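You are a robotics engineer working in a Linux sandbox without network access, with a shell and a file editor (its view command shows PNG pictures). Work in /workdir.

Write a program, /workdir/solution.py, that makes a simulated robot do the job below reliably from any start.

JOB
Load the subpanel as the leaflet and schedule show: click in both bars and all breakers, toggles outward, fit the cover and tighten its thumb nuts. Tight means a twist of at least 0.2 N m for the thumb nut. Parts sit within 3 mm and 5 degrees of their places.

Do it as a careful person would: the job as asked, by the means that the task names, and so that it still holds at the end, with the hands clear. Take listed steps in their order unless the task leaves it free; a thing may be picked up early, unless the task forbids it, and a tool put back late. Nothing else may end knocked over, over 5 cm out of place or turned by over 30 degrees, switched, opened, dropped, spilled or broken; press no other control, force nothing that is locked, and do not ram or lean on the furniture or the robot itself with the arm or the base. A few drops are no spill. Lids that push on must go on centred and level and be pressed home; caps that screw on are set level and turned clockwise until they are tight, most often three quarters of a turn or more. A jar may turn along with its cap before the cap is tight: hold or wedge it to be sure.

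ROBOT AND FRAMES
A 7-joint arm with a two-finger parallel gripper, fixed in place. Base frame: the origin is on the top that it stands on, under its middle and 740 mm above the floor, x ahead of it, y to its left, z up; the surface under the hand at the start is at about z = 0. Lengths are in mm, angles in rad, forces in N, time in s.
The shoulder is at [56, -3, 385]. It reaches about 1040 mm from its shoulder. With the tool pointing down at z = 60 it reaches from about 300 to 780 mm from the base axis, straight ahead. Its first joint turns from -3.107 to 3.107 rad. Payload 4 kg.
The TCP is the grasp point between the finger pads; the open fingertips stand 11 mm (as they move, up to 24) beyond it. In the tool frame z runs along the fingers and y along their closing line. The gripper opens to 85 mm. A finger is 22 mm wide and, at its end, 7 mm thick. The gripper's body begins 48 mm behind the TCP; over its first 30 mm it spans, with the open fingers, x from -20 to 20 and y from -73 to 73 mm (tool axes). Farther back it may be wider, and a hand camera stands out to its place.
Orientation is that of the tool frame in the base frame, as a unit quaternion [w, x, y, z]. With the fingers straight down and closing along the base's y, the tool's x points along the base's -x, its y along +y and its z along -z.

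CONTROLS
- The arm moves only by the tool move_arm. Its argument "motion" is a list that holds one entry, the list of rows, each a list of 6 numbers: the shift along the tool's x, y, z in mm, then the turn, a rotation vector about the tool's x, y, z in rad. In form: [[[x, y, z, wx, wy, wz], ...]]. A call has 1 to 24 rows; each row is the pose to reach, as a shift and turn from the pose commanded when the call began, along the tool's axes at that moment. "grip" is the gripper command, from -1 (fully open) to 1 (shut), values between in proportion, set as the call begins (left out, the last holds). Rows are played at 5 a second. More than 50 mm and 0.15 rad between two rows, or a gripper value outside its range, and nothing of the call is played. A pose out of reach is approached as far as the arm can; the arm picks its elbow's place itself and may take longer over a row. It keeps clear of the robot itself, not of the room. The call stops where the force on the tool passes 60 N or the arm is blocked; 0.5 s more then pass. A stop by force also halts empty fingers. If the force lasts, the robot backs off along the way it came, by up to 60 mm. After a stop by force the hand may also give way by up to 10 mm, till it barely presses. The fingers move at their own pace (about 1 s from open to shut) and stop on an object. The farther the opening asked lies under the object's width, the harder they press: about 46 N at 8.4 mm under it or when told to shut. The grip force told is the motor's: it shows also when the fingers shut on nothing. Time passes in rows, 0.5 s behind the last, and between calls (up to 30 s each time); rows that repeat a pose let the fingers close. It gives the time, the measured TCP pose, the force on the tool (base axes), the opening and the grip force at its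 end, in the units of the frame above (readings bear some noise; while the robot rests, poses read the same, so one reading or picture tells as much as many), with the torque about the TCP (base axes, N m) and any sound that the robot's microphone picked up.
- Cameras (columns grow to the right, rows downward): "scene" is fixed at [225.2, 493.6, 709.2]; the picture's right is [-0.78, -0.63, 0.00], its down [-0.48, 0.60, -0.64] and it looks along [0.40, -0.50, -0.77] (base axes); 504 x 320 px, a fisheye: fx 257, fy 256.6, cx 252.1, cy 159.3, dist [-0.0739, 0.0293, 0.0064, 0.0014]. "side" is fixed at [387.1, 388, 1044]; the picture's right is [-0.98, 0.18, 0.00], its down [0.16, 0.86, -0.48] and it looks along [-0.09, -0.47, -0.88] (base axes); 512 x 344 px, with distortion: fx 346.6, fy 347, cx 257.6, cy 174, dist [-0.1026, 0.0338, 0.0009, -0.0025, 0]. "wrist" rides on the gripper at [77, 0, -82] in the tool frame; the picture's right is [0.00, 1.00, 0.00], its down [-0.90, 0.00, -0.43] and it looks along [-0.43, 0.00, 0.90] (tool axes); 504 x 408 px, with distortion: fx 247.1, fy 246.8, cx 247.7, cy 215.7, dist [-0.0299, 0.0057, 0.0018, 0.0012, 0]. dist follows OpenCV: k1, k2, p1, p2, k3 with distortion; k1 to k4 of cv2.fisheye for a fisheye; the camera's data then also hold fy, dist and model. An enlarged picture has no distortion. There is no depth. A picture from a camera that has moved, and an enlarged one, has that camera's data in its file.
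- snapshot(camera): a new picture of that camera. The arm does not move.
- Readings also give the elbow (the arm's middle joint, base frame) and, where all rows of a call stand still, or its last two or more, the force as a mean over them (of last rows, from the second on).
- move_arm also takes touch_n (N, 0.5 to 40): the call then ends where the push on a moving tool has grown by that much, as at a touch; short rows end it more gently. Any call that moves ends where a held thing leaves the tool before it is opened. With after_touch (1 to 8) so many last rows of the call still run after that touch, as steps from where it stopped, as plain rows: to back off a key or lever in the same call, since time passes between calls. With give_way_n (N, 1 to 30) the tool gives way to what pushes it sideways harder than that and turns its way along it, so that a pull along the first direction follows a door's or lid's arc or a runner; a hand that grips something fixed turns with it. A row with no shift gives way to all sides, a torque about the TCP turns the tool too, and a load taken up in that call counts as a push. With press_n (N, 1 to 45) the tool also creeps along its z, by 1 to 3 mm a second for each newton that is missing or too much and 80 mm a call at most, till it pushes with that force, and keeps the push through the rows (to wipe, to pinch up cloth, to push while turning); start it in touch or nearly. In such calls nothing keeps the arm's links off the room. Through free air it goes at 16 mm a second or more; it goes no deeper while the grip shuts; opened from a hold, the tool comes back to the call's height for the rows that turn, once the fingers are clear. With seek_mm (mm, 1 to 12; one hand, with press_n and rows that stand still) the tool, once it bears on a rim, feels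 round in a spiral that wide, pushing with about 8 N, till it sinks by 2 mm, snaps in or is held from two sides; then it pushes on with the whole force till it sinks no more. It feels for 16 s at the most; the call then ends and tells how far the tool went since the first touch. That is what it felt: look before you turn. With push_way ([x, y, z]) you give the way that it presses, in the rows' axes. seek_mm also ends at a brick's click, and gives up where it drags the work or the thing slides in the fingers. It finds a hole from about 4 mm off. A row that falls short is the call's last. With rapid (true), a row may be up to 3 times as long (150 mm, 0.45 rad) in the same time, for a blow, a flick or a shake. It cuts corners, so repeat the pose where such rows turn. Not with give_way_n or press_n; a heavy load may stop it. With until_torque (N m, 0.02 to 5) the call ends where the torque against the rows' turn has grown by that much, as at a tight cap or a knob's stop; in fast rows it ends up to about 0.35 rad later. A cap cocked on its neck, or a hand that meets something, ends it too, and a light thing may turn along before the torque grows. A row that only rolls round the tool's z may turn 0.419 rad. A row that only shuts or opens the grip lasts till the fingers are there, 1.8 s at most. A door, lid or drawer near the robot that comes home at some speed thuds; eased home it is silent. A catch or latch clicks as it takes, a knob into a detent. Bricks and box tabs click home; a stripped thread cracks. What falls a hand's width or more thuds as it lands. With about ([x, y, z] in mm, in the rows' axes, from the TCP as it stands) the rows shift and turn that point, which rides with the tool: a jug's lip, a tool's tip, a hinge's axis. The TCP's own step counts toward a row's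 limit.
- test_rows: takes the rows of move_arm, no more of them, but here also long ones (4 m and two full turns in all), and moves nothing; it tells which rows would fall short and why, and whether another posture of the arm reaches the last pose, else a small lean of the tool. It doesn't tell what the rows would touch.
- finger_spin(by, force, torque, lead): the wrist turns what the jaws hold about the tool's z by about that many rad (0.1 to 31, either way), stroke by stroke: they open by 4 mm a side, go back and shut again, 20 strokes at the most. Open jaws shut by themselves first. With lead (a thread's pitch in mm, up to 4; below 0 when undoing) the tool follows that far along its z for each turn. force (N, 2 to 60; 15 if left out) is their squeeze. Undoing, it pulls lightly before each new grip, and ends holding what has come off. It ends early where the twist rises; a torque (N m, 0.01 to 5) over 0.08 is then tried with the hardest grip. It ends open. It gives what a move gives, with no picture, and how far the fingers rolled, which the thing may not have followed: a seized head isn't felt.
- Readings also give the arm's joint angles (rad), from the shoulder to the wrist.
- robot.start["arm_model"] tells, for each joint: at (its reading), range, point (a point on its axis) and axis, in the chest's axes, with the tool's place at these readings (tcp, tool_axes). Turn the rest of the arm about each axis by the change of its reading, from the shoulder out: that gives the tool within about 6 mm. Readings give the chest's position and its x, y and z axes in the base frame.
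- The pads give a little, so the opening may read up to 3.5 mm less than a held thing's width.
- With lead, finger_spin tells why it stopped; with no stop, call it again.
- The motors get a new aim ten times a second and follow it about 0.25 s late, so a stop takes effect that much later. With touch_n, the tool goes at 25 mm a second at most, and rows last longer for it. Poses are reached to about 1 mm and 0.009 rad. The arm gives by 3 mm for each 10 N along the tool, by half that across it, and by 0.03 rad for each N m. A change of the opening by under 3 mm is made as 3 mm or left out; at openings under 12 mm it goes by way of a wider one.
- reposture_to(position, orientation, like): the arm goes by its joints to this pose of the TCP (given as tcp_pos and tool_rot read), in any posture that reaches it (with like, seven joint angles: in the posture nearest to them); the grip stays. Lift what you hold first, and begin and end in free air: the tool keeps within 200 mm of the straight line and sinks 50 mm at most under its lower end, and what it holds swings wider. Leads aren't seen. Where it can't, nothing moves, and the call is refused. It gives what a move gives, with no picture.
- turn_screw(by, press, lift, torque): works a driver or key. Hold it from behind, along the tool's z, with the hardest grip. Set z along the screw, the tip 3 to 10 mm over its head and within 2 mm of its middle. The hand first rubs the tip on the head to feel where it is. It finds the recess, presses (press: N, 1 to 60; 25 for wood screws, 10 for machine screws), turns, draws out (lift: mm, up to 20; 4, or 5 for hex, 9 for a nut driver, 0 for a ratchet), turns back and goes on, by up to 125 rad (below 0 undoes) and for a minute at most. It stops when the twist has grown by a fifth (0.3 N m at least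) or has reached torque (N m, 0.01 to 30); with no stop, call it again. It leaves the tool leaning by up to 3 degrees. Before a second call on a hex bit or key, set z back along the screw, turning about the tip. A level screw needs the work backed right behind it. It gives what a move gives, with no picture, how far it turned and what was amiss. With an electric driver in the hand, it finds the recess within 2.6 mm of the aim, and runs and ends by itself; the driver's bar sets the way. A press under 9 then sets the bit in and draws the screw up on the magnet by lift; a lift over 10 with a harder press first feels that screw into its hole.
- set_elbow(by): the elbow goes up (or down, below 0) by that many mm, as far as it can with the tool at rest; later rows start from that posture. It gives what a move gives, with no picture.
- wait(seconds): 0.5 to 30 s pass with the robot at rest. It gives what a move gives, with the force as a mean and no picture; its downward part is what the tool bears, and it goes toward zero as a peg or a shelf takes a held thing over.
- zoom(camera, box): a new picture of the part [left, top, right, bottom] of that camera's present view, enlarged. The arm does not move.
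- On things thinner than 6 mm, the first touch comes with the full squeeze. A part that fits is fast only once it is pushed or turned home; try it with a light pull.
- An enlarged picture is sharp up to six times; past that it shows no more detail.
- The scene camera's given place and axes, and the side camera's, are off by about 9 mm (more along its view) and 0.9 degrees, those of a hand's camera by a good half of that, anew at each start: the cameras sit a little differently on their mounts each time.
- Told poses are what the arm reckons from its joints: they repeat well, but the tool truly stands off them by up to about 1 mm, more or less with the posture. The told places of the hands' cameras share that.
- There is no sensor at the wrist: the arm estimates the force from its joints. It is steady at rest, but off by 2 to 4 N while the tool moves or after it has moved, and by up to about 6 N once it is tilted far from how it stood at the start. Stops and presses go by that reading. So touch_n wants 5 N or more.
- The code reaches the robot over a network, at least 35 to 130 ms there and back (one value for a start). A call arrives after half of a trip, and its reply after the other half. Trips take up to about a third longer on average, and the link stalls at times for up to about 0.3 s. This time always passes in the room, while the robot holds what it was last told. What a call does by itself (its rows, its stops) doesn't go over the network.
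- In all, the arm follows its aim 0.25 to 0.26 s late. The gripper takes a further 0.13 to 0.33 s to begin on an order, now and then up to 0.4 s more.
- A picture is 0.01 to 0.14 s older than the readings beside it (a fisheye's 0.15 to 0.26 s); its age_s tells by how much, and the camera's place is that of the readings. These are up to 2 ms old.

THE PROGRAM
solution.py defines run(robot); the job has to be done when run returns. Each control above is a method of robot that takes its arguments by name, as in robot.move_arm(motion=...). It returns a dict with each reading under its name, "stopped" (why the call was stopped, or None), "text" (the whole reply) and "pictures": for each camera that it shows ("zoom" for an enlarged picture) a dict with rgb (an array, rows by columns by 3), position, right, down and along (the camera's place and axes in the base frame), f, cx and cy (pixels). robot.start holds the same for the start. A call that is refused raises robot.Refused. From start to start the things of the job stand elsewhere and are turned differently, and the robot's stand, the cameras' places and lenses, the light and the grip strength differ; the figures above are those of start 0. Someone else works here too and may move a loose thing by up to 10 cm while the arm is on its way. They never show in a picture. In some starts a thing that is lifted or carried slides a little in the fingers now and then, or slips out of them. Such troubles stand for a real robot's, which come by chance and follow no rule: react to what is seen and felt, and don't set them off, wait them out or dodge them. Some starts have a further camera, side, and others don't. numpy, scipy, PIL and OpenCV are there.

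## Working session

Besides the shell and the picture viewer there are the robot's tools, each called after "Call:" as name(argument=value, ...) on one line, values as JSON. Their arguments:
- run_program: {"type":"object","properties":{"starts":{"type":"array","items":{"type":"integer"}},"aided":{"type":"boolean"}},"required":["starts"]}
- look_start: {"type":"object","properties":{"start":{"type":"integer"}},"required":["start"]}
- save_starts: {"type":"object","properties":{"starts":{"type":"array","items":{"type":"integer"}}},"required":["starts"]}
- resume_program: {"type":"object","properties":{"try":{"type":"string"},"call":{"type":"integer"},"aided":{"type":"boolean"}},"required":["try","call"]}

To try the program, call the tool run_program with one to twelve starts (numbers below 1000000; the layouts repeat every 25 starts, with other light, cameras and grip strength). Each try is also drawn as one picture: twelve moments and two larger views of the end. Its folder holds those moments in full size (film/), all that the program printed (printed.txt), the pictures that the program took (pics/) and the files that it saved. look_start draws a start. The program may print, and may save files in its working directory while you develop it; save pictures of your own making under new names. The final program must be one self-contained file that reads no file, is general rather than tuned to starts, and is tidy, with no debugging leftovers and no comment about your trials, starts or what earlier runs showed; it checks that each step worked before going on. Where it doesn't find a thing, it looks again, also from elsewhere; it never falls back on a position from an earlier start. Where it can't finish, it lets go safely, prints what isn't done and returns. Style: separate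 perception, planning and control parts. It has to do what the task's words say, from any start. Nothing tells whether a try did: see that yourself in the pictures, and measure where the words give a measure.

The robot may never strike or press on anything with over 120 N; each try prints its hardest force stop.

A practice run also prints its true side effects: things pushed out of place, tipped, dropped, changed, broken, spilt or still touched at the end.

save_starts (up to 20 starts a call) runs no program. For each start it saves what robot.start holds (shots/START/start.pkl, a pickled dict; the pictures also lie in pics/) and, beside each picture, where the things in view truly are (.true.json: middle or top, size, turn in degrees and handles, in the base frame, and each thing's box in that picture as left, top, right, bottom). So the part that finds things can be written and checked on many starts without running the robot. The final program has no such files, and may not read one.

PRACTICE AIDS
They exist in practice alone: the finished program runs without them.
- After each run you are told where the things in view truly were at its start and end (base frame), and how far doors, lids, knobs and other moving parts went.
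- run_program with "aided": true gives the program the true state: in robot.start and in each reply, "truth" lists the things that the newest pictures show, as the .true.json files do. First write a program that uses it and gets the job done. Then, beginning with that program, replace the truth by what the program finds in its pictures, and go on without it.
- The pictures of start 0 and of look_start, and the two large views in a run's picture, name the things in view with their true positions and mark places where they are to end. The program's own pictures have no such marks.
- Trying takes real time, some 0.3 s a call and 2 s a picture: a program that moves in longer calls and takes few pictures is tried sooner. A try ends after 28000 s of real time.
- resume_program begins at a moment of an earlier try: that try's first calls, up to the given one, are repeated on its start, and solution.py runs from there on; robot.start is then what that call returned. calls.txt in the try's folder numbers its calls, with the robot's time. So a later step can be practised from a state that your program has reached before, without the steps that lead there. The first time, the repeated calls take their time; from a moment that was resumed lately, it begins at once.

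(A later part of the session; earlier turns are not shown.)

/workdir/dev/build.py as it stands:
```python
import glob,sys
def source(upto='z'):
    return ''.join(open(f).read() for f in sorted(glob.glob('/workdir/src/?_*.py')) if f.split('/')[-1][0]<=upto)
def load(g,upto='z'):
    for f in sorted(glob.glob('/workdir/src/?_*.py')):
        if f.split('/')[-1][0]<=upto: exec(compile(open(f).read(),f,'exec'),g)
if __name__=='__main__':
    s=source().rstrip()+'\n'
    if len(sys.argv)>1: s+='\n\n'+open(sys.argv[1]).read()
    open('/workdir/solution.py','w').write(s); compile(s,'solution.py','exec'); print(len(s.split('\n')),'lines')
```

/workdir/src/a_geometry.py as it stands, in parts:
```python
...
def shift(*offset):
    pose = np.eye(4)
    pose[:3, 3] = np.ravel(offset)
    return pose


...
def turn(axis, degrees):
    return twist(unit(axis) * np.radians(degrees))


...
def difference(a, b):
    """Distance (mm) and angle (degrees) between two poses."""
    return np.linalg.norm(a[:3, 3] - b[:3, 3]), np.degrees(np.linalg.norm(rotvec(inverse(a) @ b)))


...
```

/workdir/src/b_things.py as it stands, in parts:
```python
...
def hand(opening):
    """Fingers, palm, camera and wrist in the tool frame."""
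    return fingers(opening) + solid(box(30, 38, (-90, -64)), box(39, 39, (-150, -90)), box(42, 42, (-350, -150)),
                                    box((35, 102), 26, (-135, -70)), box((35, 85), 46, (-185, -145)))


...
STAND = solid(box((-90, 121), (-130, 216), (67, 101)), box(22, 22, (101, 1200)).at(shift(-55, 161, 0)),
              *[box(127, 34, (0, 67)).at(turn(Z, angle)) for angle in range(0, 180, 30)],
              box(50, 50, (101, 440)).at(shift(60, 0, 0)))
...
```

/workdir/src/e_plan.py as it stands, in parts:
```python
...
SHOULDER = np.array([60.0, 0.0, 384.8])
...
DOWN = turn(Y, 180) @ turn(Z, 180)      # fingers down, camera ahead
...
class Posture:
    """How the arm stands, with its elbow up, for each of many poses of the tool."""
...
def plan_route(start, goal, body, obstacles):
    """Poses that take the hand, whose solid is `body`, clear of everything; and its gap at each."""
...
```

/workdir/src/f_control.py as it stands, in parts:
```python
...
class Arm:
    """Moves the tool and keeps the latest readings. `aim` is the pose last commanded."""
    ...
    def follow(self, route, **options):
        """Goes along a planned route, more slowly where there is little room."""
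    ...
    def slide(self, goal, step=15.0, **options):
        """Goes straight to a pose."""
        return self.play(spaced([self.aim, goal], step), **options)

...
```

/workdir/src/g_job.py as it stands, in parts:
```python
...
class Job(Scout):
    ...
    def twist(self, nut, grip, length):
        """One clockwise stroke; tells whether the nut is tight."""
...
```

Call:
run_program(starts=[8], aided=true)

```text
start 8: the program ran to its end; ended at 99 s after 52 calls; force stops 0; side effects: sub neutral is still touched; picture: runs/018_start8/film.png
truly, at the start (base frame, mm): subpanel middle [310.0, 100.0, 42.0], turned -90.0 degrees; panel cover middle [254.0, -234.0, 9.0], turned -92.0 degrees; neutral bar middle [469.0, -1.0, 7.0], turned 7.0 degrees; ground bar middle [503.0, -310.0, 7.0], turned -79.0 degrees; dryer breaker middle [370.0, 407.0, 25.0], turned -4.0 degrees; fifteen amp breaker middle [284.0, 457.0, 34.0], turned -88.0 degrees; ground fault breaker middle [96.0, 306.0, 12.0], turned -78.0 degrees; fifteen amp breaker middle [240.0, 633.0, 12.0], turned -148.0 degrees; fifteen amp breaker middle [200.0, 503.0, 12.0], turned -44.0 degrees; ground fault breaker middle [462.0, 301.0, 12.0], turned 42.0 degrees; twenty amp breaker middle [486.0, 587.0, 12.0], turned -151.0 degrees; arc fault breaker middle [88.0, 418.0, 12.0], turned -173.0 degrees; twenty amp breaker middle [350.0, 561.0, 12.0], turned -99.0 degrees; range breaker middle [491.0, 477.0, 25.0], turned 100.0 degrees; arc fault breaker middle [212.0, 317.0, 12.0], turned 119.0 degrees; twenty amp breaker middle [360.0, 286.0, 12.0], turned 33.0 degrees
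truly, at the end (base frame, mm): subpanel middle [310.0, 100.0, 42.0], turned -90.0 degrees; panel cover middle [254.0, -234.0, 9.0], turned -92.0 degrees; neutral bar middle [467.0, -1.0, 28.0], turned -90.0 degrees; ground bar middle [503.0, -310.0, 7.0], turned -79.0 degrees; dryer breaker middle [370.0, 407.0, 25.0], turned -4.0 degrees; fifteen amp breaker middle [284.0, 457.0, 34.0], turned -88.0 degrees; ground fault breaker middle [96.0, 306.0, 12.0], turned -78.0 degrees; fifteen amp breaker middle [240.0, 633.0, 12.0], turned -148.0 degrees; fifteen amp breaker middle [200.0, 503.0, 12.0], turned -44.0 degrees; ground fault breaker middle [462.0, 301.0, 12.0], turned 42.0 degrees; twenty amp breaker middle [486.0, 587.0, 12.0], turned -151.0 degrees; arc fault breaker middle [88.0, 418.0, 12.0], turned -173.0 degrees; twenty amp breaker middle [350.0, 561.0, 12.0], turned -99.0 degrees; range breaker middle [491.0, 477.0, 25.0], turned 100.0 degrees; arc fault breaker middle [212.0, 317.0, 12.0], turned 119.0 degrees; twenty amp breaker middle [360.0, 286.0, 12.0], turned 33.0 degrees
neutral bar, left holder: the hand cannot get there; trying again
CRASH ~~~~~~~^^^^^^^^^
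  File "<string>", line 39, in g
  File "solution.py", line 1598, in fill
    self.recover(setback)
    ~~~~~~~~~~~~^^^^^^^^^
 
step 0 t=99 real=83
```

```bash
cd /workdir; tail -n +24 runs/018_start8/log.txt | grep -v "pic \|noroute" | cut -c1-200 | head -70
```

```text
  23     37    . 11 p [380.5  47.4 272.9] F [-0.8 -1.3  0.4] Tz -0.06 op 85.2 q [ 2.2 -1.2  1.5  1.9  0.7  1.5  1.5] el 547
  25     38    . 3 p [381.1  47.  398.7] F [ 0.7 -0.6 -0.7] Tz 0.0 op 85.2 q [ 2.2 -1.   1.3  1.6  0.5  1.8  1.5] el 613
  25     38 measure_panel -> (True, array([-0.2, -0.4,  1.1, -0.3,  0. , -1.1]), array([310.9,  99.7,   0. ,   0. ,   0. , -89.2])) cpu=1.6
  25     38 tour 
  26     44    . 9 p [195.5 -97.9 248.9] F [0.9 0.5 0. ] Tz 0.08 op 85.2 q [ 1.5 -0.9  1.3  2.4  0.7  1.3  0.9] el 662
  28     49    . 19 p [ 114.6 -295.4  249.6] F [ 1.7 -0.1 -1.3] Tz -0.11 op 85.2 q [ 0.3 -0.5  1.6  2.5  0.9  0.6 -0.3] el 750
  30     52    . 8 p [ 437.4 -337.8  249.7] F [ 0.7 -0.5 -0.7] Tz -0.12 op 85.2 q [ 1.5 -1.   1.8  1.8  0.9  1.   0.2] el 624
  32     55    . 7 p [430.8 -54.  239.3] F [ 2.2 -1.7 -2. ] Tz -0.05 op 85.2 q [ 1.8 -0.7  1.7  2.4  1.4  0.6 -0.2] el 723
  34     57    . 7 p [434.8 223.7 237.2] F [ 1.2 -1.8 -1. ] Tz 0.23 op 85.2 q [ 2.6 -0.8  1.8  2.3  1.4  0.7 -0.1] el 689
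  36     60    . 7 p [477.4 393.7 245.2] F [ 3.1 -1.5 -0.6] Tz 0.03 op 85.2 q [ 3.1 -1.2  1.6  1.7  1.3  1.2 -0. ] el 551 out of reach, approached as far as the arm can: row 5 (row 5: joint 1 at its e
  36     60 SETBACK the arm was held up on its way: out of reach
  37     61    . 8 p [477.4 393.7 245.2] F [ 3.4 -1.6 -0.5] Tz 0.05 op 85.2 q [ 3.1 -1.2  1.6  1.7  1.3  1.2 -0. ] el 551 out of reach, approached as far as the arm can: row 1 (row 1: joint 1 at its e
  37     61 SETBACK the arm was held up on its way: out of reach
  38     63    . 8 p [170.5 259.7 249.5] F [1.3 0.7 0.3] Tz -0.01 op 85.2 q [ 3.  -1.1  1.2  2.4  1.   1.1  0. ] el 576
  39     63 search -> 16 cpu=5.5
  39     63 survey -> 2 boards
<cover [ 254 -233    9] +z s=0.50 g=1.5>
<ground fa [462 300  12] -y s=0.53 g=1.3 mis=0.08/0.45>
<20 A brea [360 284  12] +y s=0.52 g=1.3 mis=0.14/1.27>
<arc fault [ 90 418  12] +y s=0.49 g=1.5 mis=0.12/0.57>
<ground fa [ 97 306  12] -y s=0.42 g=1.4 mis=0.17/0.47>
<arc fault [213 319  12] +y s=0.41 g=1.4 mis=0.13/0.64>
<15 A brea [237 636  12] -y s=0.38 g=2.0 mis=0.23/1.66>
<range bre [491 482  25] +y s=0.37 g=2.1 mis=0.13/1.53>
<15 A brea [281 459  34] +z s=0.37 g=1.5 mis=0.08/1.53>
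<20 A brea [349 566  12] +y s=0.36 g=2.1 mis=0.16/1.20>
<dryer bre [368 409  25] -y s=0.36 g=1.4 mis=0.09/1.66>
<15 A brea [197 503  12] -y s=0.33 g=1.6 mis=0.06/1.52>
<neutral b [468  -3   7] -x s=0.59 g=1.3 scr=0.0>
<ground ba [ 509 -310    7] -x s=0.61 g=1.4 scr=0.0>
<thumb nut [ 680 -219    7] +z s=0.58 g=1.7>
<thumb nut [ 435 -188    7] +z s=0.34 g=1.5> cpu=16.4
  39     63 fill ===== 0 neutral bar left holder
  39     63 inspect <neutral b [468  -3   7] -x s=0.59 g=1.3 scr=0.0>
  40     77    . 16 p [414.5 -10.9 165.2] F [0.1 0.5 0.1] Tz -0.04 op 85.2 q [ 2.1 -1.1  1.7  2.5  1.6  1.  -1.3] el 587
  42     77 track -> gone  cpu=0.0
  42     77 search -> 18 cpu=2.9
  43     82    . 7 p [492.4 -66.1 136.8] F [ 3.1  0.  -0.1] Tz 0.38 op 85.2 q [ 2.1 -1.6  1.5  1.6  1.1  1.5 -0. ] el 387
  44     82 track -> gone <neutral b [508   3  70] -y s=0.46 g=0.3 scr=0.0> cpu=0.1
  44     82 inspect -> <neutral b [469  -4   7] +x s=0.60 g=0.3 scr=1.0> cpu=3.2
  44     82 pick_up <neutral b [469  -4   7] +x s=0.60 g=0.3 scr=1.0>
  45     87    . 1 grip=0.29 p [492.5 -65.8 136.9] F [ 2.3 -0.3  0.5] Tz 0.36 op 30.0 q [ 2.1 -1.6  1.5  1.6  1.1  1.5 -0. ] el 388
  46     92    . 24 p [478.4 -75.6  61.6] F [ 2.3 -0.7  1.1] Tz -0.04 op 30.0 q [ 2.1 -1.3  2.   1.8  1.2  1.  -2. ] el 491
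  47     92    fit pick_up s=0.79 seen=0.54 [ 1.8  1.1  1.5 -0.7  0.   0. ]
  48     93    . 1 p [475.6 -75.3  64.1] F [ 0.7 -1.3 -1.9] Tz -0.1 op 30.0 q [ 2.1 -1.3  2.   1.9  1.2  1.  -2.1] el 494
  49     95    . 7 touch_n=12 p [475.1 -65.4  30.3] F [ 1.4 -0.7 -0.6] Tz 0.08 op 30.0 q [ 2.1 -1.4  2.   1.9  1.3  0.9 -2.1] el 469
  50     96    . 1 p [475.2 -65.8  30.7] F [ 1.4 -0.9 -0.7] Tz 0.08 op 30.0 q [ 2.1 -1.4  2.   1.9  1.3  0.9 -2.1] el 470
  51     98    . 1 grip=1.0 p [475.4 -65.8  30.7] F [ 2.  -1.1 -0.8] Tz 0.12 op 18.0 q [ 2.1 -1.4  2.   1.9  1.3  0.9 -2.1] el 470
  52     99    . 3 p [475.4 -65.8  50.8] F [ 1.2 -0.7 -0.3] Tz 0.0 op 18.0 q [ 2.1 -1.3  2.   1.9  1.2  1.  -2.1] el 483
  52     99 pick_up -> w=18 tilt=15 cpu=0.1
  52     99 SETBACK the hand cannot get there
  52     99 PRINT neutral bar, left holder: the hand cannot get there; trying again
  52     99 recover 
  52     99 Traceback (most recent call last):
  File "solution.py", line 1593, in fill
    return self.bring(self.find(place.kind), place)
           ~~~~~~~~~~^^^^^^^^^^^^^^^^^^^^^^^^^^^^^^
  File "solution.py", line 1604, in bring
    target, is_place = self.carry(transfer, self.pick_up(part, transfer))
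                       ~~~~~~~~~~^^^^^^^^^^^^^^^^^^^^^^^^^^^^^^^^^^^^^^^^
  File "<string>", line 39, in g
  File "solution.py", line 1652, in carry
    target, is_place = self.first_route(
                       ~~~~~~~~~~~~~~~~^
        transfer.targets(grip, self.arm.held),
        ^^^^^^^^^^^^^^^^^^^^^^^^^^^^^^^^^^^^^^
        lambda option: shift((self.ABOVE[self.part.model] if option[1] else 25) * Z) @ option[0] @ held)
        ^^^^^^^^^^^^^^^^^^^^^^^^^^^^^^^^^^^^^^^^^^^^^^^^^^^^^^^^^^^^^^^^^^^^^^^^^^^^^^^^^^^^^^^^^^^^^^^^
  File "solution.py", line 1619, in first_route
    raise Setback('the hand cannot get there')
```

```bash
cd /workdir; cat > dev/x1.py <<'E'
import sys
np.set_printoptions(precision=2, suppress=True, linewidth=220)
def run(robot):
    sys.stdout=open('log.txt','w',buffering=1)
    arm=Arm(robot); rd=arm.read
    def read(r): rd(r); arm.r=r
    arm.read=read
    def show(tag): print(tag,arm.r['time'],arm.joints,Posture(arm.tool).joints[0],'el',np.round(arm.r['elbow']-Posture(arm.tool).elbow[0]),'err',np.round(difference(arm.aim,arm.tool),1),[l for l in arm.r['text'].split('\n')[11:]])
    arm.slide(shift(max(0, 395 - arm.tool[2, 3]) * Z) @ arm.tool @ twist(arm.joints[6] / 3 * Z), 45); show('start')
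    def pose(az,r,z,tilt,roll=0): return shift(SHOULDER*X)@turn(Z,az)@shift(r,0,z)@turn(Y,-tilt)@turn(Z,roll)@DOWN
    def go(T): arm.follow(plan_route(arm.tool,T,hand(85),STAND))
    for T in [pose(90,480,400,12),pose(57,480,400,12),pose(24,480,400,12),pose(-100,480,400,12),pose(60,450,200,0),pose(-60,450,200,0,120),pose(20,260,200,0,-120),pose(70,500,200,40,60)]:
        go(T); show('go  ')
        try: read(robot.set_elbow(by=300)); show('elb ')
        except robot.Refused as e: print(e)
    go(pose(-60,450,200,0)); show('go')
    read(robot.reposture_to(position=arm.r['tcp_pos'],orientation=arm.r['tool_rot'],like=Posture(arm.tool).joints[0].tolist())); show('rep')
E
python dev/build.py dev/x1.py
```

```text
1833 lines
```

Call:
run_program(starts=[8], aided=true)

```text
start 8: the program ran to its end; ended at 59 s after 23 calls; force stops 0; side effects: none; picture: runs/019_start8/film.png
truly, at the start (base frame, mm): subpanel middle [310.0, 100.0, 42.0], turned -90.0 degrees; panel cover middle [254.0, -234.0, 9.0], turned -92.0 degrees; neutral bar middle [469.0, -1.0, 7.0], turned 7.0 degrees; ground bar middle [503.0, -310.0, 7.0], turned -79.0 degrees; dryer breaker middle [370.0, 407.0, 25.0], turned -4.0 degrees; fifteen amp breaker middle [284.0, 457.0, 34.0], turned -88.0 degrees; ground fault breaker middle [96.0, 306.0, 12.0], turned -78.0 degrees; fifteen amp breaker middle [240.0, 633.0, 12.0], turned -148.0 degrees; fifteen amp breaker middle [200.0, 503.0, 12.0], turned -44.0 degrees; ground fault breaker middle [462.0, 301.0, 12.0], turned 42.0 degrees; twenty amp breaker middle [486.0, 587.0, 12.0], turned -151.0 degrees; arc fault breaker middle [88.0, 418.0, 12.0], turned -173.0 degrees; twenty amp breaker middle [350.0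, 561.0, 12.0], turned -99.0 degrees; range breaker middle [491.0, 477.0, 25.0], turned 100.0 degrees; arc fault breaker middle [212.0, 317.0, 12.0], turned 119.0 degrees; twenty amp breaker middle [360.0, 286.0, 12.0], turned 33.0 degrees
truly, at the end (base frame, mm): subpanel middle [310.0, 100.0, 42.0], turned -90.0 degrees; panel cover middle [254.0, -234.0, 9.0], turned -92.0 degrees; neutral bar middle [469.0, -1.0, 7.0], turned 7.0 degrees; ground bar middle [503.0, -310.0, 7.0], turned -79.0 degrees; dryer breaker middle [370.0, 407.0, 25.0], turned -4.0 degrees; fifteen amp breaker middle [284.0, 457.0, 34.0], turned -88.0 degrees; ground fault breaker middle [96.0, 306.0, 12.0], turned -78.0 degrees; fifteen amp breaker middle [240.0, 633.0, 12.0], turned -148.0 degrees; fifteen amp breaker middle [200.0, 503.0, 12.0], turned -44.0 degrees; ground fault breaker middle [462.0, 301.0, 12.0], turned 42.0 degrees; twenty amp breaker middle [486.0, 587.0, 12.0], turned -151.0 degrees; arc fault breaker middle [88.0, 418.0, 12.0], turned -173.0 degrees; twenty amp breaker middle [350.0, 561.0, 12.0], turned -99.0 degrees; range breaker middle [491.0, 477.0, 25.0], turned 100.0 degrees; arc fault breaker middle [212.0, 317.0, 12.0], turned 119.0 degrees; twenty amp breaker middle [360.0, 286.0, 12.0], turned 33.0 degrees
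```

```bash
cd /workdir; cat runs/019_start8/log.txt | cut -c1-220
```

```text
start 1.9 [ 0.42  0.47 -0.25  1.29  0.12  1.39  1.68] [ 0.58  0.45  0.    1.3  -0.    1.39  1.77] el [ 20. -28.  -2.] err [0.6 0.2] ['chest axes: [[1.0, 0.0, 0.0], [0.0, 1.0, 0.0], [0.0, 0.0, 1.0]]']
go   5.5 [ 1.36  0.29 -0.27  1.57  0.1   1.09 -0.09] [ 1.57  0.27  0.    1.58  0.    1.08 -0.  ] el [30.  1. -1.] err [0.3 0.1] ['chest axes: [[1.0, 0.0, 0.0], [0.0, 1.0, 0.0], [0.0, 0.0, 1.0]]']
elb  6.3 [ 1.36  0.29 -0.27  1.57  0.1   1.09 -0.09] [ 1.57  0.27  0.    1.58  0.    1.08 -0.  ] el [30.  1. -2.] err [0.3 0.1] ['chest axes: [[1.0, 0.0, 0.0], [0.0, 1.0, 0.0], [0.0, 0.0, 1.0]]']
go   9.1 [ 0.94  0.28 -0.07  1.58  0.02  1.08 -0.01] [ 1.    0.27  0.    1.58 -0.    1.08  0.01] el [10. -6.  0.] err [1.1 0.3] ['chest axes: [[1.0, 0.0, 0.0], [0.0, 1.0, 0.0], [0.0, 0.0, 1.0]]']
elb  10.0 [ 0.94  0.28 -0.07  1.58  0.02  1.08 -0.01] [ 1.    0.27  0.    1.58 -0.    1.08  0.  ] el [10. -6.  0.] err [0.9 0.2] ['chest axes: [[1.0, 0.0, 0.0], [0.0, 1.0, 0.0], [0.0, 0.0, 1.0]]']
go   12.1 [ 0.57  0.27  0.21  1.59 -0.07  1.08  0.07] [ 0.42  0.27  0.    1.58 -0.    1.08 -0.  ] el [-5. 11. -0.] err [0.8 0.1] ['chest axes: [[1.0, -0.0001, 0.0], [0.0001, 1.0, 0.0], [0.0, 0.0, 1.0]]']
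elb  12.9 [ 0.58  0.27  0.21  1.59 -0.07  1.08  0.06] [ 0.42  0.27  0.    1.58  0.    1.08 -0.  ] el [-5. 11. -0.] err [1.2 0.1] ['chest axes: [[1.0, 0.0, 0.0], [0.0, 1.0, 0.0], [0.0, 0.0, 1.0]]']
go   19.1 [-1.03  0.38  1.02  1.6  -0.4   1.15  0.37] [-1.74  0.27  0.    1.58  0.    1.08 -0.  ] el [ 95. -30. -16.] err [0.4 0.1] ['chest axes: [[1.0, 0.0, 0.0], [0.0, 1.0, 0.0], [0.0, 0.0, 1.0]]']
elb  21.3 [-1.5   0.27  0.33  1.59 -0.11  1.09  0.1 ] [-1.74  0.27  0.    1.58  0.    1.08 -0.  ] el [22. -5. -1.] err [0.4 0.1] ['chest axes: [[1.0, 0.0, 0.0], [0.0, 1.0, 0.0], [0.0, 0.0, 1.0]]']
go   28.4 [ 0.67  0.67 -0.57  1.77  0.47  0.84 -0.42] [ 1.05  0.58  0.    1.79  0.01  0.77 -0.01] el [ 90. -46. -18.] err [0.4 0.2] ['chest axes: [[1.0, 0.0, 0.0], [0.0, 1.0, 0.0], [0.0, 0.0, 1.0]]']
elb  30.0 [ 0.91  0.59 -0.2   1.78  0.16  0.78 -0.14] [ 1.04  0.58  0.    1.79  0.    0.77 -0.  ] el [ 33. -18.  -2.] err [1.3 0.2] ['chest axes: [[1.0, 0.0, 0.0], [0.0, 1.0, 0.0], [0.0, 0.0, 1.0]]']
go   34.8 [-1.22  0.6  -0.25  1.79  0.19  0.78  1.92] [-1.05  0.58  0.    1.79 -0.01  0.76  2.1 ] el [-39. -23.  -3.] err [1.  0.3] ['chest axes: [[1.0, 0.0, 0.0], [0.0, 1.0, 0.0], [0.0, 0.0, 1.0]]']
elb  35.6 [-1.21  0.6  -0.24  1.79  0.2   0.78  1.92] [-1.05  0.58  0.    1.79 -0.    0.77  2.09] el [-39. -24.  -3.] err [0.7 0.2] ['chest axes: [[1.0, 0.0, 0.0], [0.0, 1.0, 0.0], [0.0, 0.0, 1.0]]']
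go   41.5 [ 0.77  0.3   0.53  2.4  -0.32  0.5  -1.73] [ 0.34  0.28  0.    2.39 -0.01  0.48 -2.08] el [-14.  45.  -3.] err [0.3 0.2] ['chest axes: [[1.0, 0.0, 0.0], [0.0, 1.0, 0.0], [0.0, 0.0, 1.0]]']
elb  42.3 [ 0.77  0.3   0.53  2.4  -0.32  0.5  -1.73] [ 0.34  0.28  0.    2.39 -0.01  0.48 -2.08] el [-14.  45.  -3.] err [0.2 0.2] ['chest axes: [[1.0, 0.0, 0.0], [0.0, 1.0, 0.0], [0.0, 0.0, 1.0]]']
go   49.6 [ 1.6   0.6   0.52  2.35  0.52 -0.53  0.45] [ 1.22  0.56  0.    2.33 -0.   -0.45  1.05] el [-78.  30. -11.] err [0.9 0.1] ['chest axes: [[1.0, 0.0, 0.0], [0.0, 1.0, 0.0], [0.0, 0.0, 1.0]]']
elb  50.8 [ 1.51  0.58  0.39  2.34  0.41 -0.49  0.58] [ 1.22  0.56  0.    2.33 -0.   -0.45  1.05] el [-56.  21.  -5.] err [0.5 0.1] ['chest axes: [[1.0, 0.0, 0.0], [0.0, 1.0, 0.0], [0.0, 0.0, 1.0]]']
go 57.0 [-1.    0.58  0.07  1.79 -0.05  0.77  0.05] [-1.05  0.58  0.    1.79  0.01  0.77 -0.01] el [4. 3. 0.] err [0.5 0.2] ['chest axes: [[1.0, -0.0001, 0.0], [0.0001, 1.0, 0.0], [0.0, 0.0, 1.0]]']
rep 58.7 [-1.03  0.58  0.02  1.79 -0.01  0.77  0.02] [-1.04  0.58  0.    1.79  0.01  0.77 -0.01] el [-2. -1. -0.] err [1.  0.4] []
```

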